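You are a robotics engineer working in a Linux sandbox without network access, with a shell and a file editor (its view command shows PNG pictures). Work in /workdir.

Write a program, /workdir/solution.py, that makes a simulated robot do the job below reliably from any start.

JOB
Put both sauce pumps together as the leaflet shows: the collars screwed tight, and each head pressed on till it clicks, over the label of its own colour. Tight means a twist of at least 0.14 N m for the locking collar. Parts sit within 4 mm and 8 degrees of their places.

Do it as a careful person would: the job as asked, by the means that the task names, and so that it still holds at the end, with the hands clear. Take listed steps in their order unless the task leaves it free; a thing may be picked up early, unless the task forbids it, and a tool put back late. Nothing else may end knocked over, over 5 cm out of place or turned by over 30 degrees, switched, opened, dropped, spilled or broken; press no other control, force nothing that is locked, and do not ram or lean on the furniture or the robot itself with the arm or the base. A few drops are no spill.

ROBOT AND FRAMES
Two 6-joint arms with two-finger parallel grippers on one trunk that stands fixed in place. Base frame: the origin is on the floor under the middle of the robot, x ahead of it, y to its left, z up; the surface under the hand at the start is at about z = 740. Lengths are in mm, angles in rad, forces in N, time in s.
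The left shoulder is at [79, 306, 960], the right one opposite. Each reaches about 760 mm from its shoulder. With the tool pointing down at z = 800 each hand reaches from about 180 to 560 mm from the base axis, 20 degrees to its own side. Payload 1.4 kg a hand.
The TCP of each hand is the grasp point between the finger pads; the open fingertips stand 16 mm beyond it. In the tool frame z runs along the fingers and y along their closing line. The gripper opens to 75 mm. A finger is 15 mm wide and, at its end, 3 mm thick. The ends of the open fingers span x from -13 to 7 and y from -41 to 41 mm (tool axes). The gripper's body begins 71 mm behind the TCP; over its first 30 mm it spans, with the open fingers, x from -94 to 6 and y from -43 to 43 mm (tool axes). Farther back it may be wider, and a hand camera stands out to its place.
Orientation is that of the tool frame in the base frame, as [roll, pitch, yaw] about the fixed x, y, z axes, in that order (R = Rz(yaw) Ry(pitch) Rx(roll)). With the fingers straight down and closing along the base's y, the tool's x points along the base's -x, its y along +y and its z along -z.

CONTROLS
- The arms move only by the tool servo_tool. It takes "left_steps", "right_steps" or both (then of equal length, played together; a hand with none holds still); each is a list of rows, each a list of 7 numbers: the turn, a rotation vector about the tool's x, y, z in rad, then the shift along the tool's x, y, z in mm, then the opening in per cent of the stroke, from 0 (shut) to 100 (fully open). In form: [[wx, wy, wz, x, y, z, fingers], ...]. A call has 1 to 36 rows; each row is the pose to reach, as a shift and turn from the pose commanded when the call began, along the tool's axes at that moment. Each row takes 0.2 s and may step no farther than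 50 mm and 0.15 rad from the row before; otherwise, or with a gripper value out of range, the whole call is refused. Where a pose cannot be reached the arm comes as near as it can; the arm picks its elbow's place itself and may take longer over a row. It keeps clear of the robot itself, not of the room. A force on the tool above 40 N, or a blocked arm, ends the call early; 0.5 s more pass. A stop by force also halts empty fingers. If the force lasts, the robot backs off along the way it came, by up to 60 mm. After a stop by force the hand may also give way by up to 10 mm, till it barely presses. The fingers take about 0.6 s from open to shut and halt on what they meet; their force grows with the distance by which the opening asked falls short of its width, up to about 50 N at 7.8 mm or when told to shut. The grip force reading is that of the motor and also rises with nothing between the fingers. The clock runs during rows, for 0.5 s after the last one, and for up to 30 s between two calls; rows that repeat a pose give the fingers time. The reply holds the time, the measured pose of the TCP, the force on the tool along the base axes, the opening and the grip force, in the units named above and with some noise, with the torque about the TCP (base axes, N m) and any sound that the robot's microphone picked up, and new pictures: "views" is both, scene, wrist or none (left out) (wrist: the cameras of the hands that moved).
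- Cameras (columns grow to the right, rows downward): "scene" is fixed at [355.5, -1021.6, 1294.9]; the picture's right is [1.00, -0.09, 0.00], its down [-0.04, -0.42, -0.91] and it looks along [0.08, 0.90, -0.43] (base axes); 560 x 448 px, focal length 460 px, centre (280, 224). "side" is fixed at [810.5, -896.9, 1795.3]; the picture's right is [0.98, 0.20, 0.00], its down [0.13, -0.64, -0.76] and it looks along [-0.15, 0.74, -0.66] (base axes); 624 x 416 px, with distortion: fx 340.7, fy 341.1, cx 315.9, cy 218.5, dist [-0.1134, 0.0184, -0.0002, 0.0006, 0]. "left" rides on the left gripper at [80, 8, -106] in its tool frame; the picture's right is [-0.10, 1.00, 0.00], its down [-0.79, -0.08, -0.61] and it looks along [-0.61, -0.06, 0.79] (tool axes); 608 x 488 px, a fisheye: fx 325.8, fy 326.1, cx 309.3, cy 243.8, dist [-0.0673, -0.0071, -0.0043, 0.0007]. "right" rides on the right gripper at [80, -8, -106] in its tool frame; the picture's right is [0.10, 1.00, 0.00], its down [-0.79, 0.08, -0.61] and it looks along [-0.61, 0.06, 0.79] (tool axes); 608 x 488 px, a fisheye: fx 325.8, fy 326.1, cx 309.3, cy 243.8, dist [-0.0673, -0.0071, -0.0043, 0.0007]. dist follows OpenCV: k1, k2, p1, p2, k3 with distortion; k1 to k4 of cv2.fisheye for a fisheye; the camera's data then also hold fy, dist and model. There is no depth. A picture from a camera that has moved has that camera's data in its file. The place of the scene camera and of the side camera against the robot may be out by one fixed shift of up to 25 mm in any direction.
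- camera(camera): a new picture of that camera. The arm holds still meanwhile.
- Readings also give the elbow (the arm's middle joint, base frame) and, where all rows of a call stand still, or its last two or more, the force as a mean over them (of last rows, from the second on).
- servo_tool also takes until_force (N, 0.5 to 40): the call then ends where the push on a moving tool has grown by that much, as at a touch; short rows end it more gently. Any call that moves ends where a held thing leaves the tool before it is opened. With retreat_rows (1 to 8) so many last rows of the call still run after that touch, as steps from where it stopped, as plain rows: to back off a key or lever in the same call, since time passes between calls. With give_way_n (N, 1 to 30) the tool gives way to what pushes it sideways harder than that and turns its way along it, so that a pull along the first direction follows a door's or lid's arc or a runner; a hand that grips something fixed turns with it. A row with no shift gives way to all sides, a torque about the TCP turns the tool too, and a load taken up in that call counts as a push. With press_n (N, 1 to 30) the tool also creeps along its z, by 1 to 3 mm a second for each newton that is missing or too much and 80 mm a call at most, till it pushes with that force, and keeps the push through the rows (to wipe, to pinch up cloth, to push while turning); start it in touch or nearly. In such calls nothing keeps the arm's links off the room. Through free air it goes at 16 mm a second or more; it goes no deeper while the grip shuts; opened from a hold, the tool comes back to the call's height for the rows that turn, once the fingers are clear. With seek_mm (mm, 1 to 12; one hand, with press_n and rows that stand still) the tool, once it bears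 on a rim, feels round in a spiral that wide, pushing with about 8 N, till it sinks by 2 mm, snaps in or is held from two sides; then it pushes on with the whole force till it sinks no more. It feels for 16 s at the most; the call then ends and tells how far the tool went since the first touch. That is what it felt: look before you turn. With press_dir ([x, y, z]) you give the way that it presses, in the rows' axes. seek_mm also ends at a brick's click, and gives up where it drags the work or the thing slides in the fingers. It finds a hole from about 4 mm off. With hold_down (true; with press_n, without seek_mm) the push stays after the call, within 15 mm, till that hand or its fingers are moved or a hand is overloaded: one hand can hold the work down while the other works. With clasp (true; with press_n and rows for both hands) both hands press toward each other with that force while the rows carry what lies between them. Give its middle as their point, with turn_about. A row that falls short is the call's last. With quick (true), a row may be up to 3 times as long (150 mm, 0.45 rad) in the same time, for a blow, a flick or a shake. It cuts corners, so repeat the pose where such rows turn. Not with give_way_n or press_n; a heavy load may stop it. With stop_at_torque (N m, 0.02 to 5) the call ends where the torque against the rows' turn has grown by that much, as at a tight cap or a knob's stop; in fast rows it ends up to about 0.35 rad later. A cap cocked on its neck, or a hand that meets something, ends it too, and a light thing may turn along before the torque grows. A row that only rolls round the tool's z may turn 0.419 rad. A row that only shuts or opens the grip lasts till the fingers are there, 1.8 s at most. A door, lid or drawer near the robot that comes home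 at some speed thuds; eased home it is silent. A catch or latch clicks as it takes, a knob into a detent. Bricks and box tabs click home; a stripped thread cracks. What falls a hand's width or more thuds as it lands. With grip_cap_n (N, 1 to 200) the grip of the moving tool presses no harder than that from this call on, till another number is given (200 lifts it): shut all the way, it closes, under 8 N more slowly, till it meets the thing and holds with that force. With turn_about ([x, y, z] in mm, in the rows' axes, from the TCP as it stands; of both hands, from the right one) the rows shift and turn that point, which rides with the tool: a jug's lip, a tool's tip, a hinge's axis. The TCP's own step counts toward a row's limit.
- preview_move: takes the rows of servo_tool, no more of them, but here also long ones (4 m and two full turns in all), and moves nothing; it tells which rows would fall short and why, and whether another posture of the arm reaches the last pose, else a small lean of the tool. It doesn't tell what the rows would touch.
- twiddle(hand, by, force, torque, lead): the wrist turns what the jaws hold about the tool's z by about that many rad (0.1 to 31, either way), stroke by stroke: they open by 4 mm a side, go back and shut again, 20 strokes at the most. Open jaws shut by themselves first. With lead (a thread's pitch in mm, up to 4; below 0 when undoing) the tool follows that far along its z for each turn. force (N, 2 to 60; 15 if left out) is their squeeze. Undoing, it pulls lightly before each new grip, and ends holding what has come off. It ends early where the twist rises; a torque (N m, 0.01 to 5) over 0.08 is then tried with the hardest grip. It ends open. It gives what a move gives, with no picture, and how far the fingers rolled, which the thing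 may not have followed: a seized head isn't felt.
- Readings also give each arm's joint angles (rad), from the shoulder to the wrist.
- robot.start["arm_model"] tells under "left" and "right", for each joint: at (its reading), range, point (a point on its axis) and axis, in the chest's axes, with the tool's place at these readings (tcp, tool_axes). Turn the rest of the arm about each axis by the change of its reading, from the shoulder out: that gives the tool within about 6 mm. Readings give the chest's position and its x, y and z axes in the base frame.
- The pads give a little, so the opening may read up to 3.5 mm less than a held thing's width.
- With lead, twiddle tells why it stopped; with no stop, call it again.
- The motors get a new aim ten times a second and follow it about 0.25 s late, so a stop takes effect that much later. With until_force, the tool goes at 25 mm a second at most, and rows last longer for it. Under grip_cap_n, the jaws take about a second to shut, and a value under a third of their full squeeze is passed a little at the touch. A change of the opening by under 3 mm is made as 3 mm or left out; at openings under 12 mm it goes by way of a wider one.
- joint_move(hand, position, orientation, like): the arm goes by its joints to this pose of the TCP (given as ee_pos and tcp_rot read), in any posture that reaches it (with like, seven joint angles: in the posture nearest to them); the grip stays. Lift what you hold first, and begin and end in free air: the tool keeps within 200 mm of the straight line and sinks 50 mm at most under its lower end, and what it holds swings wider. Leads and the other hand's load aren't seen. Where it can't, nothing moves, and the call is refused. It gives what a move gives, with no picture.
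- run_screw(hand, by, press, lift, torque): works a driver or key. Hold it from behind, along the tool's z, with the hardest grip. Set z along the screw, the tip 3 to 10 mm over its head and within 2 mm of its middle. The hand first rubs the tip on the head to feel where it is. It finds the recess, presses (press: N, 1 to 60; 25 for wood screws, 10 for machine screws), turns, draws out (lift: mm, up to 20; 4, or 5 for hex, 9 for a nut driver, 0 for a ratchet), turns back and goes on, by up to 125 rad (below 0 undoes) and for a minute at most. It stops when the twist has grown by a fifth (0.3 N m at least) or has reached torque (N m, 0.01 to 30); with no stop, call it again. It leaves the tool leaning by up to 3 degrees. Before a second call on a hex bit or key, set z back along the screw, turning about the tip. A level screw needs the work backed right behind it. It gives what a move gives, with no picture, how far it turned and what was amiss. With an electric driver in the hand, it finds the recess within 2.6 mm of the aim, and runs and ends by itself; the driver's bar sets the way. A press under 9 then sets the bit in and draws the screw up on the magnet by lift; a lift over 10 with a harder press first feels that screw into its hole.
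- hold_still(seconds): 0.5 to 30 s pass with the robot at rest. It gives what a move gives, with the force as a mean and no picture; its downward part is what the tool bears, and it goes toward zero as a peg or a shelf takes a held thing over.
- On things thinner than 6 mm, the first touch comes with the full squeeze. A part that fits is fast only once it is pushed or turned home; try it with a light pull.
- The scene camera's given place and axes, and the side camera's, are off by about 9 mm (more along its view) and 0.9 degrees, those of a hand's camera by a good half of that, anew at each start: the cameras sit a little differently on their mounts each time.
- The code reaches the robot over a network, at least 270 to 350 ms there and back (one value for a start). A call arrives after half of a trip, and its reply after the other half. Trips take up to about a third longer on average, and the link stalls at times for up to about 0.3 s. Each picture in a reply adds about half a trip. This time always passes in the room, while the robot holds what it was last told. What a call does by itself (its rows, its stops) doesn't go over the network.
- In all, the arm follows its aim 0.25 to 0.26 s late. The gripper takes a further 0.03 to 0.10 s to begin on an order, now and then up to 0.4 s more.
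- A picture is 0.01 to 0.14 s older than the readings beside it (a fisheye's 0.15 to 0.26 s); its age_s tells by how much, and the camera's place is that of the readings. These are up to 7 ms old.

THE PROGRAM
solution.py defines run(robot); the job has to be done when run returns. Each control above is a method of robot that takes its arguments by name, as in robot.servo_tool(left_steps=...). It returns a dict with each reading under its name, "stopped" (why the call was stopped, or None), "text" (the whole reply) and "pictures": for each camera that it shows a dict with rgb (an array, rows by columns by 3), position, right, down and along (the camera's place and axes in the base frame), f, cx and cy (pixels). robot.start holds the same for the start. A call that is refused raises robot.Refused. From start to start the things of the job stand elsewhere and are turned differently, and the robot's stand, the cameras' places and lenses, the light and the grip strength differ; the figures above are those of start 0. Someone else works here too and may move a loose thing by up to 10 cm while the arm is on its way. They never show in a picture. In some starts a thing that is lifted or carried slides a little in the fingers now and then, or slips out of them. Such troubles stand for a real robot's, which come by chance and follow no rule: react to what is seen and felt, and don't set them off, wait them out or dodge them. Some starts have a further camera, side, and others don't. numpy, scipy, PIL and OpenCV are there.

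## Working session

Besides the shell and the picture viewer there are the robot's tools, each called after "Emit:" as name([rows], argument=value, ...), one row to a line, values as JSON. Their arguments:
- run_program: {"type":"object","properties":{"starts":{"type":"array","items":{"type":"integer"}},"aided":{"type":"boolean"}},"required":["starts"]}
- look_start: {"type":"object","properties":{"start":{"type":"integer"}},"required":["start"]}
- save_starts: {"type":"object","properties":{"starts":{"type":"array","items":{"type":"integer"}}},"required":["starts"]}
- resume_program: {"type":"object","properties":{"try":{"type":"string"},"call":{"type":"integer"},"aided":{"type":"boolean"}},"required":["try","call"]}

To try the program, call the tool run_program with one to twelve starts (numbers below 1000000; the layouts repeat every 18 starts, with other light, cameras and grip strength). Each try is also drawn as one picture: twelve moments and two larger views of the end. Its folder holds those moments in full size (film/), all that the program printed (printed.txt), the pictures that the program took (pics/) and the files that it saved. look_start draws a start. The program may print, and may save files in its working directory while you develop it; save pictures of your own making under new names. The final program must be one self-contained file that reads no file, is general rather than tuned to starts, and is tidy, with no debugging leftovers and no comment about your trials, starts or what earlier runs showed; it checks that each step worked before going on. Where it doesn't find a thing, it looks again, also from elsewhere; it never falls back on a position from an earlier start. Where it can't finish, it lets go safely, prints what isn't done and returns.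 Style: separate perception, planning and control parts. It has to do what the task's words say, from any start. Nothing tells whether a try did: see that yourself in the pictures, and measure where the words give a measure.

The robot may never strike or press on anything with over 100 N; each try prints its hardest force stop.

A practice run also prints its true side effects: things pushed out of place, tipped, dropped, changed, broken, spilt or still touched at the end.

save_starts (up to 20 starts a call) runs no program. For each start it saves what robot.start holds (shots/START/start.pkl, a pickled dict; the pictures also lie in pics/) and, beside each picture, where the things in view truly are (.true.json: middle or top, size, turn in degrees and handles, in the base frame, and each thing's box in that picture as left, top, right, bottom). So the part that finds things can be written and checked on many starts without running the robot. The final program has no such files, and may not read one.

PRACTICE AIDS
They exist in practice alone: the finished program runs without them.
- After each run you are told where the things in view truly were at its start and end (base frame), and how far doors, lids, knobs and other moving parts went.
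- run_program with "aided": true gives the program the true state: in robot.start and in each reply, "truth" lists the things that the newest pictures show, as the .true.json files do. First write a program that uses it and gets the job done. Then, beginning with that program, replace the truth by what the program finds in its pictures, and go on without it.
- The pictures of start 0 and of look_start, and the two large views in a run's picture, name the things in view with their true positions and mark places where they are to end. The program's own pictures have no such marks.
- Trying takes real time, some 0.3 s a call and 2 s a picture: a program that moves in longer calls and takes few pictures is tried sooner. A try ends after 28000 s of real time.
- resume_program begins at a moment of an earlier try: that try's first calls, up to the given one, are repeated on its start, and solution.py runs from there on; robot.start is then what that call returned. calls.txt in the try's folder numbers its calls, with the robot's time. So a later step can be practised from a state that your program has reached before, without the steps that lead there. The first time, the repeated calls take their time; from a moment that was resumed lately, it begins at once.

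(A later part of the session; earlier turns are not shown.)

```bash
cd /workdir; cat src/j_eyes.py src/k_fitter.py
```

```text
# ======================================================================
# Control: looking
# ======================================================================

PARTS = {HEADS["yellow"]: 1, HEADS["red"]: 1, JAR: 2, LID: 2, BARREL: 2, COLLAR: 2, PISTON: 2, SPRING: 2}
NO_SIGN, LIKELY_FIT, SURE_FIT = 0.25, 0.42, 0.62
CLEAR_EXTENT = 20.0
FRESH = spread(2.0, 0.3, 0.004, 0.04)


def spots_round(place, across, along):
    """Nine points over the table, spread so far in the axes of a place."""
    spots = [(x * across, y * along, 60) for x in (-1, 0, 1) for y in (-1, 0, 1)]
    spots = apply(upright(*place[:2, 3], TABLE, yaw_of(place)), spots)
    return spots[spots[:, 0] > WORK_AREA[0, 0]]


class Eyes:
    """Takes the hand cameras to where they are needed and keeps the scene up to date."""

    def __init__(self, scene, hands):
        self.scene, self.hands = scene, hands
        self.stand = None
        self.last_postures = {hand: hand.joints for hand in hands.values()}

    def look(self, hand, *focus):
        """Learns from a new picture, the things in focus last; gives the view and the fits."""
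        view = hand.picture()
        near = [thing for thing in self.scene.things if not thing.holder and not thing.lost
                and np.linalg.norm(thing.middle - view.camera[:3, 3]) < (550 if thing is self.stand else 420)]
        if near and np.abs(hand.joints - self.last_postures[hand]).max() > 0.1:
            self.scene.take_bearings(view, near)
        self.last_postures[hand] = hand.joints
        return view, self.scene.study(view, [thing for thing in near if thing not in focus] + list(focus), focus)

    def inspect(self, hand, thing):
        """Looks at a thing, and makes sure that it and the loose things round it are where they were."""
        gone = [other for other, fit in self.look(hand, thing)[1].items()
                if not (other.fitted or other in trays_of(self.scene))
                and fit.extent > CLEAR_EXTENT and fit.quality < (LIKELY_FIT if other is thing else NO_SIGN)]
        for other in gone:
            self.scene.lose(other)
        if gone:
            raise Snag(f"the {gone[0].kind.name} is not where it was")

    def survey(self):
        """Finds the stand, the trays, the cloth and all parts, unless they are known."""
        if any(thing.kind in PARTS for thing in self.scene.things):
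            return
        views = []
        for sweep in range(3):
            self.withdraw()
            for hand in self.hands.values():
                for joints in survey_postures(hand.arm, sweep):
                    hand.travel(joints)
                    views.append(hand.picture())
                hand.withdraw()
            self.stand = learn_layout(self.scene, views)
            if self.stand and len(trays_of(self.scene)) == 2:
                break
        else:
            raise Snag("the stand and the two trays were not all found")
        self.scene.clutter = FloorPlan(views).cloth()
        parts = [self.scene.add(kind, STANDING, FRESH) for kind, count in PARTS.items() for _ in range(count)]
        for part in parts:
            self.scene.lose(part)
        self.search(parts, views, np.vstack([spots_round(tray.pose, 110, 120) for tray in trays_of(self.scene)]))
        review(self.scene, views)

    def withdraw(self):
        for hand in sorted(self.hands.values(), key=lambda hand: -hand.arm.tool[2, 3]):
            hand.withdraw()

    def find_again(self, thing, hunches=()):
        self.search([thing], [], spots_round(thing.pose, 90, 90), hunches)
        self.withdraw()

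    def search(self, things, views, spots, hunches=()):
        """Looks for lost things with ever more views: at the likely spots first, then all over the table."""
        everywhere = np.vstack([spots_round(thing.pose, 170, 190) for thing in (*trays_of(self.scene), self.stand)])
        for points, enough, most in ((spots, 1.0, 5), (spots, 2.2, 5), (everywhere, 1.0, 10), (everywhere, 2.5, 10)):
            self.fill_in(views, points, enough, most)
            area = np.clip([points[:, :2].min(0) - 200, points[:, :2].max(0) + 200], *WORK_AREA)
            for kind in dict.fromkeys(thing.kind for thing in things):
                self.take_finds([thing for thing in things if thing.lost and thing.kind is kind], views, area, hunches)
            things = [thing for thing in things if thing.lost]
            if not things:
                return
        raise Snag(f"the {things[0].kind.name} was not found")

    def take_finds(self, alike, views, area, hunches):
        """Gives lost things of one kind the places that fit, upright ones first; doubtful ones get a near look."""
        kind = alike[0].kind
        for rests in ([STANDING], TOPPLED.get(kind, [])):
            found = find_places(self.scene, FloorPlan(views, area), kind, len(alike), rests, hunches) if alike else []
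            for place, quality in found:
                if alike and quality > LIKELY_FIT:
                    if quality < SURE_FIT:
                        self.fill_in(views, [apply(place, EZ * kind.height / 2)], np.inf, 1)
                    self.scene.put(alike[0], place, FRESH)
                    if quality < SURE_FIT and self.scene.fit(views[-1], alike[0]).quality < LIKELY_FIT + 0.04:
                        self.scene.lose(alike[0])
                    else:
                        alike = alike[1:]
            hunches = ()

    def fill_in(self, views, points, enough, most):
        """Adds views of the points that the views so far show worst, till all are shown well enough."""
        points = np.array(points)
        for _ in range(most):
            shown = sight_of(views, points)
            if not len(points) or shown.min() >= enough:
                break
            point, points = points[shown.argmin()], np.delete(points, shown.argmin(), 0)
            earlier = unit(np.array([view.camera[:3, 3] - point for view in views] + [-EZ]))
            hand = min((hand for hand in self.hands.values() if not hand.load),
                       key=lambda hand: np.linalg.norm(hand.kinematics.base - point))
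            hand.partner.withdraw()

            def worth(offsets):
                return worth_of_sight(1.3 * offsets) * (1.3 - (unit(offsets) @ earlier.T).max(1))

            cover = self.scene.bulk().apart_from(point, 15)
            lookouts = Space(self.scene, hand.arm).lookouts(point, hand.opening, worth, 3, cover, 200)
            if self.take_post(hand, lookouts):
                views.append(self.look(hand)[0])

    @staticmethod
    def take_post(hand, lookouts):
        """Goes to the first of some postures to which there is a route; tells whether there was one."""
        for joints in lookouts:
            try:
                hand.travel(joints)
                return True
            except OutOfReach:
                continue
        return False

    def watch(self, worker, point, subjects, reserved):
        """Brings the other hand's camera to where it sees a point from the side of the working hand's."""
        hand = worker.partner
        own = unit(((worker.arm.tool @ worker.arm.eye)[:3, 3] - point) * (1, 1, 0))

        def worth(offsets):
            level, distance = unit(offsets * (1, 1, 0)), np.linalg.norm(offsets, axis=1)
            return (1.3 - (level @ own) ** 2) / distance * np.exp(-((offsets[:, 2] / distance - 0.4) / 0.55) ** 2)

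        cover = worker.arm.bulk() + self.scene.bulk(subjects)
        lookouts = Space(self.scene, hand.arm, reserved=reserved).lookouts(point, hand.opening, worth, 4, cover)
        return hand if self.take_post(hand, lookouts) else None


# ======================================================================
# Control: taking parts up and putting them down
# ======================================================================

UNTOUCHED = spread(0.1, 0.1, 0.002, 0.002)
TOUCHED = spread(0.5, 0.7, 0.01, 0.01)
LET_GO = spread(1.0, 1.5, 0.015, 0.02)


class Handler:
    """Grips and releases parts, by eye. The worker is the hand that last went for one."""

    def __init__(self, scene, hands, eyes):
        self.scene, self.hands, self.eyes = scene, hands, eyes
        self.worker = hands["left"]

    def reach_for(self, arm, part, target, opening, beside=()):
        """Brings an open hand down, past the things beside a part, to a pose that is a function of the part's."""
        hand = self.hands[arm.side]
        hand.partner.withdraw()
        self.worker, hand.opening = hand, min(opening, FULL_OPENING)
        lift = EZ * headroom(target(), (part, *beside))
        above = shifted(target(), lift)
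        hand.travel(Space(self.scene, arm).raised(arm.joints_for(above), max(TABLE + 150 - above[2, 3], 30)))
        self.eyes.inspect(hand, part)
        hand.travel(arm.joints_for(shifted(target(), lift)))
        self.eyes.inspect(hand, part)
        hand.settle(shifted(target(), lift), PAD, 2.0, np.diag([1, 1, 0.3, 35, 35, 35]))
        hand.slide(target())

    def grip(self, part, hold, target):
        """Shuts the fingers on a part, which the pads then centre and square."""
        hand = self.worker
        self.eyes.inspect(hand, part)
        hand.settle(target(), PAD, 1.3)
        hand.hold = hold
        hand.set_opening(0, grip_cap_n=hold.force)
        if not -5 < hand.arm.stance.opening - hold.width < 2.5:
            self.scene.lose(part)
            raise Snag(f"the fingers did not close on the {part.kind.name}")
        self.scene.hand_over(part, hand.arm)
        self.scene.loosen(part, part.give(0.5, 2.0, 0.5, 0.05, 0.02, 0.05))
        centre = part.place[:3, :3] @ (EZ * (hold.height + 5))
        self.scene.insist(part, np.r_[EY, np.cross(centre, EY)], -(part.place[:3, 3] + centre)[1], 0.3)
        for axis in part.place[:3, :3].T:
            if abs(axis[1]) < 0.3 and (len(hold.azimuths) == 2 or axis @ part.place[:3, 2] > 0.9):
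                self.scene.insist(part, np.r_[0, 0, 0, np.cross(axis, EY)], -axis[1], 0.012)

    def take(self, part, leg, beside=()):
        def target():
            return part.pose @ leg.grip

        self.reach_for(leg.arm, part, target, leg.hold.width + SPARE_OPENING, beside)
        self.grip(part, leg.hold, target)

    def pick_up(self, part, leg):
        self.take(part, leg)
        self.worker.rise(25)
        self.scene.loosen(part, TOUCHED)
        self.eyes.look(self.worker, part)

    def release(self):
        hand = self.worker
        hand.relax()
        self.scene.hand_over(hand.load, None)
        hand.set_opening(hand.hold.width + RELEASE_OPENING)

    def let_go(self, beside=()):
        part = self.worker.load
        self.release()
        self.scene.loosen(part, LET_GO)
        self.worker.rise(headroom(self.worker.arm.tool, (part, *beside)))

    def set_down(self, spot):
        """Stands the held part on a free spot."""
        hand, part = self.worker, self.worker.load
        hand.travel(hand.arm.joints_for(shifted(spot, EZ * 25) @ inverse(part.place)))
        self.scene.loosen(part, UNTOUCHED)
        self.eyes.look(hand, part)
        hand.settle(shifted(spot, EZ * 15) @ inverse(part.place), part.place[:3, 3], 2.0)
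        hand.slide(shifted(spot, -EZ) @ inverse(part.place), 0.25, (0, 2), part.place[:3, 3])
        self.let_go()
        self.scene.put(part, resting(self.scene, part.pose), FRESH)
        self.eyes.inspect(hand, part)

    def put_aside(self):
        """Stands whatever is held on a free spot."""
        hand = self.worker
        if hand.load:
            hand.partner.withdraw()
            self.eyes.look(hand, hand.load)
            self.set_down(plan_parking(self.scene, hand.load, hand.hold))

    def back_off(self, seat):
        """After a snag, frees the worker from what it is at; it keeps a part that has not entered its seat."""
        hand = self.worker
        if hand.load and seat and seat.has_entered():
            self.release()
            self.scene.loosen(seat.part, LET_GO)
        elif not hand.load and hand.opening == 0:
            hand.set_opening(hand.hold.width + RELEASE_OPENING)
        if hand.arm.tool[2, 3] < TABLE + HIGHEST_PUMP + 25:
            with contextlib.suppress(OutOfReach):
                hand.rise(25 if hand.load else OVER_PISTON)


# ======================================================================
# Control: fitting a part into its seat
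# ======================================================================

HOVER = 7.0
JOSTLE = spread(0.6, 0.02, 0.001, 0.01)


class Fitter:
    """Sets one part into its seat, while the other hand's camera watches from the side."""

    def __init__(self, handler, seat):
        self.handler, self.scene, self.eyes = handler, handler.scene, handler.eyes
        self.seat, self.part = seat, seat.part
        self.name = f"fitting the {self.part.kind.name} of the {seat.colour} pump"
        self.watcher, self.clicks_before = None, 0

    @property
    def hand(self):
        return self.handler.worker

    @property
    def foot(self):
        """The held part's foot in the tool's frame."""
        return self.part.place[:3, 3]

    def tool_for(self, place):
        return place @ inverse(self.part.place)

    def measure(self, touched=True):
        """Looks at the part and its seat with both cameras; gives how well the part shows."""
        seat = self.seat
        self.scene.loosen(self.part, TOUCHED if touched else UNTOUCHED)
        if touched and seat.stack:
            self.scene.jostle(seat.stack, seat.stack[0].pose[:3, 3], JOSTLE)
            for earlier in seat.earlier:
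                earlier.bind(self.scene)
        fits = [self.eyes.look(hand, seat.support, self.part)[1][self.part] for hand in (self.watcher, self.hand) if hand]
        return sum(fit.quality * fit.extent for fit in fits) / (sum(fit.extent for fit in fits) + 1)

    def fetch(self):
        """Gets the part into a hand that can take it to its seat, by way of a free spot if need be."""
        self.handler.put_aside()
        self.clicks_before = self.hand.clicks
        for _ in range(4):
            leg, direct = plan_leg(self.scene, self.seat)
            self.handler.pick_up(self.part, leg)
            if direct:
                return self.seat.align(leg.goal)
            self.handler.set_down(leg.goal)
        raise Snag(f"no grip takes the {self.part.kind.name} to its place")

    def bring(self):
        self.hand.travel(self.hand.arm.joints_for(self.tool_for(self.seat.at(self.seat.fitting.clear))))
        self.eyes.inspect(self.hand, self.seat.support)
        self.call_watcher()

    def call_watcher(self):
        arm, seat, tool = self.hand.arm, self.seat, self.tool_for(self.seat.home)
        reserved = arm.hand_bulk(tool, arm.stance.opening) + arm.links_at(arm.joints_for(tool))
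        self.watcher = self.eyes.watch(self.hand, seat.at(5)[:3, 3], (self.part, seat.support, *seat.stack), reserved)
        self.measure()

    def take_aim(self, within):
        """Puts the part on the shoulder's arc through the mouth, a little over it."""
        arc, folds = self.hand.arc(self.part.pose[:3, 3]), self.part.kind.folds
        along_arc = np.eye(6) - np.outer(arc * (1, 1, 0, 1, 1, 1), np.eye(6)[2])
        weights = np.diag([1, 1, 0.3, 14, 14, 80 / folds if folds else 3])
        self.hand.settle(self.tool_for(nudged(self.seat.at(0), arc * HOVER)), self.foot, within, weights @ along_arc)

    def enter(self):
        """Gets the part's foot into the mouth."""
        seat = self.seat
        for _ in range(8):
            self.take_aim(2.0)
            self.measure(touched=False)
            self.take_aim(0.6)
            self.hand.dip(self.part.pose[:3, 3], seat.height + 8)
            felt = seat.has_entered()
            self.measure()
            if felt and seat.has_entered():
                return
            self.hand.rise(2 * HOVER - seat.height)
        raise Snag(f"the {self.part.kind.name} does not go in")

    def take_again(self):
        """Takes hold of the part where it has entered."""
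        self.seat.align(self.part.pose)
        self.handler.take(self.part, plan_push(self.scene, self.seat), self.seat.stack)
        self.call_watcher()

    def is_home(self):
        """A head has to click; the other parts have to be deep enough."""
        if self.seat.fitting is HEAD_FITTING:
            return self.hand.clicks > self.clicks_before
        return self.seat.height < self.seat.fitting.short - self.seat.depth

    def push_home(self):
        """Takes the part down stride by stride, harder each time that it falls short."""
        seat = self.seat
        stride, forces, pushed = np.clip(seat.depth / 3, 4, 20), list(seat.fitting.forces), 0
        while forces and seat.has_entered():
            goal = max(seat.height - stride, -seat.depth)
            self.hand.slide(self.tool_for(seat.at(goal)), 0.25, (pushed, forces[0]), self.foot)
            pushed = forces[0]
            self.measure()
            if self.is_home():
                return self.handler.let_go(seat.stack)
            if goal == -seat.depth or seat.height > goal + stride / 3:
                forces.pop(0)
        raise Snag(f"the {self.part.kind.name} does not go home")

    def check(self):
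        """Makes sure that the part sits in its place; a spring must have dropped out of sight."""
        shown = self.measure()
        if self.part.kind is SPRING and shown < SURE_FIT:
            self.seat.go_farther()
            self.scene.put(self.part, self.seat.home, spread(*self.seat.fitting.play))
        elif self.part.kind is SPRING or not self.seat.holds():
            raise Snag(f"the {self.part.kind.name} does not sit right")

    def do(self):
        if not self.seat.has_entered():
            self.fetch()
            self.bring()
            self.enter()
            self.push_home()
        elif self.part.kind is not SPRING:
            self.take_again()
            self.push_home()
        self.check()
        self.part.fitted = True
        self.hand.partner.withdraw()
```

```bash
cd /workdir; cat src/k_screwer.py src/l_job.py; cat src/e_scene.py
```

```text
# ======================================================================
# Control: screwing a collar on
# ======================================================================

THREAD_LEAD = 2.0
TIGHT = 0.27
STACK_PLAY = 0.09


class Screwer:
    """Turns one collar stroke by stroke, in ever smaller steps as the twist (N m) rises, till it is tight."""

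    def __init__(self, handler, seat):
        self.handler, self.scene, self.seat, self.collar = handler, handler.scene, seat, seat.part
        self.name = f"screwing the collar of the {seat.colour} pump tight"
        self.hold, self.stroke = HOLDS[COLLAR][0], None
        self.idle_moments = []
        self.turned, self.tight = 0.0, False

    @property
    def hand(self):
        return self.handler.worker

    def tool_at(self, angle):
        """The tool's pose so far into a stroke."""
        return pose(self.collar.pose[:3, 3]) @ grip_of(self.hold, self.stroke.azimuth - angle, self.stroke.pitch)

    def swing_round(self, start, end):
        """Takes the open hand round the collar from one angle of the stroke to another."""
        astray = difference(self.hand.arm.tool, self.tool_at(start))
        self.hand.trace([nudged(self.tool_at(start + share * (end - start)), astray * (1 - share))
                         for share in np.linspace(0, 1, 50)], 1.0)

    def twist(self):
        """The moment against the turn, beyond what the arm's own friction showed while the collar ran free."""
        if len(self.idle_moments) < 8:
            self.idle_moments.append(self.hand.wrench[5])
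        return self.hand.wrench[5] - np.median(self.idle_moments)

    def turn(self):
        """One stroke with the collar in hand; gives how far it went."""
        first, axis, point = self.hand.arm.tool, self.collar.middle, self.collar.place[:3, 3]

        def turn_to(angle, force):
            target = shifted(swing(EZ, axis, -angle) @ first, -EZ * THREAD_LEAD * angle / (2 * np.pi))
            self.hand.slide(target, 0.8, force, point)

        angle, twist = 0.0, 0.1 if self.idle_moments else 0.0
        while angle < self.stroke.sweep and twist < TIGHT:
            angle = min(angle + (0.3 if twist < 0.08 else 0.06 if twist < 0.15 else 0.025), self.stroke.sweep)
            turn_to(angle, 2.5)
            twist = self.twist()
        self.tight = twist >= TIGHT
        if self.tight:
            angle -= STACK_PLAY + twist / STIFFNESS[5]
            turn_to(angle, 0)
        self.turned += angle
        return angle

    def check(self):
        """Makes sure that the collar got tight at the bottom of its thread."""
        self.seat.go_farther()
        self.handler.eyes.look(self.hand, self.seat.support, self.collar)
        if not (self.tight and self.seat.holds()):
            raise Snag("the collar does not get tight in its place")

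    def do(self):
        self.stroke = self.stroke or plan_stroke(self.scene, self.seat)
        angle = middle = self.stroke.sweep / 2
        self.handler.reach_for(self.stroke.arm, self.collar, lambda: self.tool_at(middle),
                               self.hold.width + RELEASE_OPENING, self.seat.stack)
        self.tight, enough = False, self.turned + 8 * np.pi
        while not self.tight and self.turned < enough:
            self.swing_round(angle, 0)
            self.handler.grip(self.collar, self.hold, lambda: self.tool_at(0))
            angle = self.turn()
            self.handler.release()
            self.scene.loosen(self.collar, spread(0.7, 0.7, 0.01, 0.01))
        self.swing_round(angle, middle)
        self.hand.rise(headroom(self.hand.arm.tool, self.seat.stack))
        self.check()


# ======================================================================
# The job
# ======================================================================

ATTEMPTS = 6


class Job:
    """Takes the leaflet's steps in their order; after a snag it finds out how things stand and tries again."""

    def __init__(self, robot):
        self.scene = Scene(robot.start)
        self.hands = {side: Hand(robot, self.scene, side) for side in SIDES}
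        self.hands["left"].partner, self.hands["right"].partner = self.hands["right"], self.hands["left"]
        self.eyes = Eyes(self.scene, self.hands)
        self.handler = Handler(self.scene, self.hands, self.eyes)
        self.seats, self.steps = [], []

    def prepare(self):
        self.persist(self.eyes.survey)
        self.seats = plan_seats(self.scene, self.eyes.stand)
        for seat in self.seats:
            self.steps.append(Fitter(self.handler, seat))
            if seat.part.kind is COLLAR:
                self.steps.append(Screwer(self.handler, seat))

    def work(self):
        while self.steps:
            self.persist(self.steps[0].do)
            print("Done:", self.steps.pop(0).name)

    @property
    def seat(self):
        """The seat that is being worked on."""
        return self.steps[0].seat if self.steps else None

    def persist(self, action):
        for attempt in range(ATTEMPTS):
            try:
                if attempt:
                    self.recover()
                return action()
            except Snag as snag:
                print("Snag:", snag)
        raise Snag(f"{ATTEMPTS} attempts were in vain")

    def recover(self):
        """Frees the hands and finds again all that is lost."""
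        self.handler.back_off(self.seat)
        self.eyes.withdraw()
        if self.eyes.stand and self.eyes.stand.lost:
            fitted = [seat for seat in self.seats if seat.part.fitted]
            for seat in fitted:
                self.scene.lose(seat.part)
            self.eyes.find_again(self.eyes.stand)
            for seat in fitted:
                self.scene.put(seat.part, seat.home, FRESH)
        for thing in self.scene.things:
            if thing.lost:
                self.eyes.find_again(thing, self.seat.halts() if self.seat and thing is self.seat.part else ())

    def finish(self):
        """Puts down what is still held, takes the hands away, and tells what is not done."""
        with contextlib.suppress(Snag):
            if self.steps:
                self.handler.back_off(self.seat)
        for action in (self.handler.put_aside, self.eyes.withdraw) * 2:
            with contextlib.suppress(Snag):
                action()
        undone = [step.name for step in self.steps] if self.seats else ["the whole job"]
        print("Not done: " + "; ".join(undone) if undone else "Both pumps are together.")


def run(robot):
    job = Job(robot)
    try:
        job.prepare()
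        job.work()
    except Snag as snag:
        print("Giving up:", snag)
    finally:
        job.finish()


# ======================================================================
# Perception: one Kalman filter over the arms' errors and the things' poses
# ======================================================================

SIDES = ("left", "right")
# The read joints, how hard each is driven (-1 to 1), and the fingers' opening.
Stance = namedtuple("Stance", "joints drive opening")
# An arm's errors: its joints' offsets, play and sag, the twists of its base and camera, and a rest that drifts.
OFFSET, PLAY, SAG, BASE, MOUNT, REST = (slice(k, k + 6) for k in range(0, 36, 6))
USUAL_ERRORS = np.r_[np.zeros(6), -0.0036, -0.0014, -0.0008, -0.0019, -0.0023, -0.0014, 0, 0, 0, 0.008, 0.018, 0,
                     np.zeros(18)]
ERROR_SPREAD = np.r_[0.012, 0.014, 0.017, 0.05, 0.035, 0.045, np.full(6, 0.0008), 0, 0.001, 0.001, 0.008, 0.01, 0,
                     8, 8, 9, 0.02, 0.022, 0, 4.5, 4, 5, 0.006, 0.006, 0.006, 1.1, 1.1, 1.1, 0.004, 0.004, 0.004]
SHAPE_ERROR = np.diag(np.square([0.12, 0.12, 0.12, 0.002, 0.002, 0.002]))
SCALE_ERROR = 0.009
GOOD_FIT = 0.33


def spread(level, vertical, tilt, yaw):
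    """The covariance of a twist."""
    return np.diag(np.square([level, level, vertical, tilt, tilt, yaw]))


NUDGE = spread(2.5, 0.1, 0.002, 0.04)
ASTRAY = spread(4, 4, 0.014, 0.014)


class Arm:
    """Where an arm's hand and camera truly are, from its readings and the errors learnt so far."""

    def __init__(self, side, start, slot):
        self.side, self.slot = side, slot
        self.kinematics = Kinematics(start["arm_model"][side], np.array(start["chest position"]))
        self.errors = USUAL_ERRORS.copy()
        self.lens = View(start["pictures"][side], side, None)
        self.mount = inverse(read_tool(start, side)) @ self.lens.camera
        self.stance = Stance(self.kinematics.solve(read_tool(start, side)), np.zeros(6), start[side + "_grip_width"])
        self.abode = self.stance.joints
        self.refresh()

    def refresh(self):
        joints, drive, _ = self.stance
        self.load = self.kinematics.gravity(joints)
        self.bias = self.errors[OFFSET] + self.errors[SAG] * self.load
        self.footing = nudged(pose(self.kinematics.base), self.errors[BASE]) @ pose(-self.kinematics.base)
        tool, points, axes = self.kinematics.forward(joints + self.bias + self.errors[PLAY] * drive)
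        self.points, self.axes = apply(self.footing, points), axes @ self.footing[:3, :3].T
        self.tool = nudged(self.footing @ tool, self.errors[REST])
        self.eye = nudged(self.mount, self.errors[MOUNT])

    def joint_rates(self):
        """The twist about the base frame's origin for a turn of each joint."""
        return np.vstack([np.cross(self.points, self.axes).T, self.axes.T])

    def rates(self, of_camera):
        """The twist of the tool or the camera about the base frame's origin for each of the errors."""
        joints = self.joint_rates()
        mount = about(-apply(self.tool, self.eye[:3, 3])) @ block_diag(*[self.tool[:3, :3]] * 2)
        return np.hstack([joints, joints * self.stance.drive, joints * self.load, about(-self.points[0]),
                          mount * of_camera, about(-self.tool[:3, 3])])

    def joints_for(self, tools):
        return self.kinematics.solve(inverse(self.footing) @ tools) - self.bias

    def tool_at(self, joints):
        return self.footing @ self.kinematics.tool(joints + self.bias)

    def hand_bulk(self, tool, opening):
        return gripper_bulk(tool, opening) + Bulk([(CAMERA_STALK, tool), (CAMERA_BODY, tool @ self.eye)])

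    def links_at(self, joints):
        _, points, axes = self.kinematics.forward(joints + self.bias)
        return link_bulk(apply(self.footing, points), axes)

    def bulk(self):
        return self.hand_bulk(self.tool, self.stance.opening) + self.links_at(self.stance.joints)


def read_tool(reply, side):
    roll, pitch, yaw = reply[side + "_tcp_rot"]
    return pose(reply[side + "_ee_pos"], rotation(EZ * yaw) @ rotation(EY * pitch) @ rotation(EX * roll))


class Thing:
    """A thing on the table; while an arm holds it, its place is counted in that tool's frame."""

    def __init__(self, kind, place, slot):
        self.kind, self.place, self.slot = kind, place, slot
        self.holder = None
        self.lost = self.fitted = False

    @property
    def pose(self):
        return self.holder.tool @ self.place if self.holder else self.place

    @property
    def middle(self):
        return apply(self.pose, EZ * self.kind.height / 2)

    def bulk(self):
        return self.kind.shape.bulk(self.pose)

    def give(self, *amounts):
        """The covariance of the held thing's twist, if it gives by such amounts (tool axes) between the pads."""
        root = about(self.place[:3, 3] - PAD) * amounts
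        return root @ root.T

    def slack(self):
        """How the thing may have moved unnoticed."""
        return self.give(2.5, 0.2, 2.5, 0.005, 0.06, 0.02) if self.holder else NUDGE


class Scene:
    """All that is known of the arms and the things, with the covariance of it."""

    def __init__(self, start):
        size = len(ERROR_SPREAD)
        self.arms = {side: Arm(side, start, slice(k * size, (k + 1) * size)) for k, side in enumerate(SIDES)}
        self.covariance = np.diag(np.tile(ERROR_SPREAD, 2) ** 2)
        self.things = []
        self.clutter = Bulk()

    def stances(self):
        return {side: arm.stance for side, arm in self.arms.items()}

    def take_stances(self, stances):
        """Takes new readings. An arm's rest of error wanders a little with each move, and fades as it goes elsewhere."""
        for side, stance in stances.items():
            arm = self.arms[side]
            rest = np.arange(len(self.covariance))[arm.slot][REST]
            away = np.linalg.norm(stance.joints - arm.abode)
            if away > 0.2:
                kept, arm.abode = np.exp(-away / 0.7), stance.joints
                arm.errors[REST] *= kept
                self.covariance[rest] *= kept
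                self.covariance[:, rest] *= kept
                wander = 1 - kept ** 2
            else:
                wander = np.linalg.norm(stance.joints - arm.stance.joints) + 0.004 * np.abs(stance.drive - arm.stance.drive).sum()
            self.covariance[rest, rest] += wander * ERROR_SPREAD[REST] ** 2
            arm.stance = stance
            arm.refresh()

    def add(self, kind, place, covariance):
        thing = Thing(kind, place, slice(len(self.covariance), len(self.covariance) + 6))
        self.covariance = block_diag(self.covariance, covariance)
        self.things.append(thing)
        return thing

    def put(self, thing, place, covariance):
        """Forgets what was known of a thing's pose, for this."""
        thing.place, thing.holder, thing.lost = place, None, False
        self.covariance[thing.slot] = self.covariance[:, thing.slot] = 0
        self.covariance[thing.slot, thing.slot] = covariance

    def lose(self, thing):
        """The thing is not where it was; its pose is only kept as a hint."""
        self.put(thing, thing.pose, NUDGE)
        thing.lost = True

    def loosen(self, thing, covariance):
        self.covariance[thing.slot, thing.slot] += covariance

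    def jostle(self, things, pivot, covariance):
        """Allows that some things have moved together, by a twist about a pivot."""
        rates = np.zeros((len(self.covariance), 6))
        for thing in things:
            rates[thing.slot] = about(thing.pose[:3, 3] - pivot)
        self.covariance += rates @ covariance @ rates.T

    def hand_over(self, thing, holder):
        """From now on the thing rides with an arm's tool or, with None, stays where it is."""
        place, rates = thing.pose, self._rates(thing)
        if holder:
            rates[:, holder.slot] -= holder.rates(False)
        rates = about(place[:3, 3]) @ rates
        if holder:
            rates, place = block_diag(*[holder.tool[:3, :3].T] * 2) @ rates, inverse(holder.tool) @ place
        change = np.eye(len(self.covariance))
        change[thing.slot] = rates
        self.covariance = change @ self.covariance @ change.T
        thing.place, thing.holder = place, holder

    def _rates(self, thing):
        """A thing's twist about the base frame's origin for each number of the filter's state."""
        rates = np.zeros((6, len(self.covariance)))
        rates[:, thing.slot] = about(-thing.pose[:3, 3])
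        if thing.holder:
            rates[:, thing.slot] = rates[:, thing.slot] @ block_diag(*[thing.holder.tool[:3, :3]] * 2)
            rates[:, thing.holder.slot] = thing.holder.rates(False)
        return rates

    def doubt_between(self, thing, other, point):
        """The covariance of the point's shift on one thing against the other."""
        rates = (about(point) @ (self._rates(thing) - self._rates(other)))[:3]
        return rates @ self.covariance @ rates.T

    def _absorb(self, rates, information, evidence):
        across = self.covariance @ rates.T
        gain = across @ np.linalg.inv(np.eye(len(rates)) + information @ rates @ across)
        self.covariance = self.covariance - gain @ information @ across.T
        self.covariance = (self.covariance + self.covariance.T) / 2
        change = gain @ evidence
        for arm in self.arms.values():
            arm.errors += change[arm.slot]
            arm.refresh()
        for thing in self.things:
            thing.place = nudged(thing.place, change[thing.slot])

    def insist(self, thing, weights, amount, noise):
        """Takes it as known, within noise, that the weighted sum of the thing's own twist is that amount."""
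        rates = np.zeros((1, len(self.covariance)))
        rates[0, thing.slot] = weights
        self._absorb(rates, np.array([[noise ** -2]]), np.array([amount * noise ** -2]))

    def relate(self, thing, other, place, covariance):
        """Takes it as known, within the covariance of a twist, that the thing has this pose against the other."""
        rates = about(thing.pose[:3, 3]) @ (self._rates(thing) - self._rates(other))
        information = np.linalg.inv(covariance)
        self._absorb(rates, information, information @ difference(place, thing.pose))

    def _absorb_fit(self, rates, fit, sight=np.zeros(3)):
        """Learns from a fit, allowing that the shape is not exact and that its size tells its distance only so well."""
        depth = np.r_[SCALE_ERROR * sight, 0, 0, 0]
        damping = np.linalg.inv(np.eye(6) + fit.information @ (SHAPE_ERROR + np.outer(depth, depth)))
        self._absorb(rates, damping @ fit.information, damping @ fit.evidence)

    def bulk(self, but=()):
        """All that is known to be on the table or in a hand."""
        return self.clutter + Bulk(piece for thing in self.things if thing not in but and not thing.lost
                                   for piece in thing.bulk().pieces)

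    def cover(self, side, but=()):
        """What may hide things from an arm's camera."""
        return sum((gripper_bulk(arm.tool, arm.stance.opening) if arm.side == side else arm.bulk()
                    for arm in self.arms.values()), self.bulk(but))

    def aim(self, view):
        """Sets the view's camera where the filter has it."""
        self.take_stances(view.stances)
        arm = self.arms[view.side]
        view.camera = arm.tool @ arm.eye
        view.cover = gripper_bulk(arm.tool, arm.stance.opening)
        return arm

    def _rates_in(self, view, thing):
        """A thing's twist against a view's camera for each number of the filter's state."""
        arm = self.aim(view)
        rates = self._rates(thing)
        rates[:, arm.slot] -= arm.rates(True)
        return about(thing.pose[:3, 3]) @ rates

    def fit(self, view, thing, looser=np.zeros((6, 6))):
        """Fits a thing in a view without learning from it."""
        rates = self._rates_in(view, thing)
        covariance = rates @ self.covariance @ rates.T + rates[:, thing.slot] @ looser @ rates[:, thing.slot].T
        return fit_shape(view, thing.kind.shape, thing.pose, covariance + SHAPE_ERROR, self.cover(view.side, [thing]))

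    def take_bearings(self, view, things):
        """Allows that the view's camera is farther off than expected, if all these things together fit better so."""
        arm = self.aim(view)
        origin = pose(arm.tool[:3, 3])
        group = Group([(thing.kind.shape, inverse(origin) @ thing.pose) for thing in things])
        rates = about(origin[:3, 3] - things[0].pose[:3, 3]) @ self._rates_in(view, things[0])
        expected = rates @ self.covariance @ rates.T + SHAPE_ERROR
        near, far = (fit_shape(view, group, origin, covariance, self.cover(view.side, things))
                     for covariance in (expected, expected + ASTRAY))
        fit = far if (far.quality - near.quality) * far.extent > 4 else near
        if fit.quality > GOOD_FIT:
            damping = np.linalg.inv(np.eye(6) + fit.information @ spread(0.8, 0.8, 0.003, 0.003))
            information = damping @ fit.information
            if fit.twist @ information @ np.linalg.solve(np.eye(6) + expected @ information, fit.twist) > 14:
                self.covariance[arm.slot, arm.slot][REST, REST] += ASTRAY
            self._absorb(rates, information, damping @ fit.evidence)
        return fit

    def seen_at(self, view, thing, place):
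        """Learns that a thing shows roughly at this place in a view."""
        rates, information = self._rates_in(view, thing), np.linalg.inv(spread(3, 3, 0.015, 0.01))
        self._absorb(rates, information, information @ difference(place, thing.pose))

    def doubt_again(self):
        """Keeps the estimates but forgets how sure it was of the arms, to go over the same views once more."""
        size = 2 * len(ERROR_SPREAD)
        self.covariance = block_diag(np.diag(np.tile(ERROR_SPREAD, 2) ** 2) / 4, self.covariance[size:, size:])

    def study_fingers(self, view):
        """Learns from the fingers in a view how its camera sits on the hand."""
        arm = self.aim(view)
        rates = np.zeros((6, len(self.covariance)))
        rates[:, arm.slot] = about(arm.tool[:3, 3]) @ (arm.rates(False) - arm.rates(True))
        fit = fit_shape(view, fingers_shape(arm.stance.opening), arm.tool, rates @ self.covariance @ rates.T, Bulk())
        if fit.quality > 0.45:
            self._absorb_fit(rates, fit)
        return fit

    def study(self, view, things, shifty=()):
        """Learns from how these things show in a view, one after the other; gives their fits.

        The shifty ones are also looked for some way off, and taken to have moved if they fit better there.
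        """
        fits = {}
        for thing in things:
            if not thing.lost:
                fits[thing] = self.fit(view, thing)
                for slack, enough in ((thing.slack(), 0.75), (9 * thing.slack(), 0.5)):
                    if thing in shifty and fits[thing].quality < enough:
                        elsewhere = self.fit(view, thing, slack)
                        if (elsewhere.quality - max(fits[thing].quality, GOOD_FIT) - 0.04) * elsewhere.extent > 8:
                            self.loosen(thing, slack)
                            fits[thing] = elsewhere
                if fits[thing].quality > GOOD_FIT:
                    self._absorb_fit(self._rates_in(view, thing), fits[thing], thing.pose[:3, 3] - view.camera[:3, 3])
        self.aim(view)
        return fits
```

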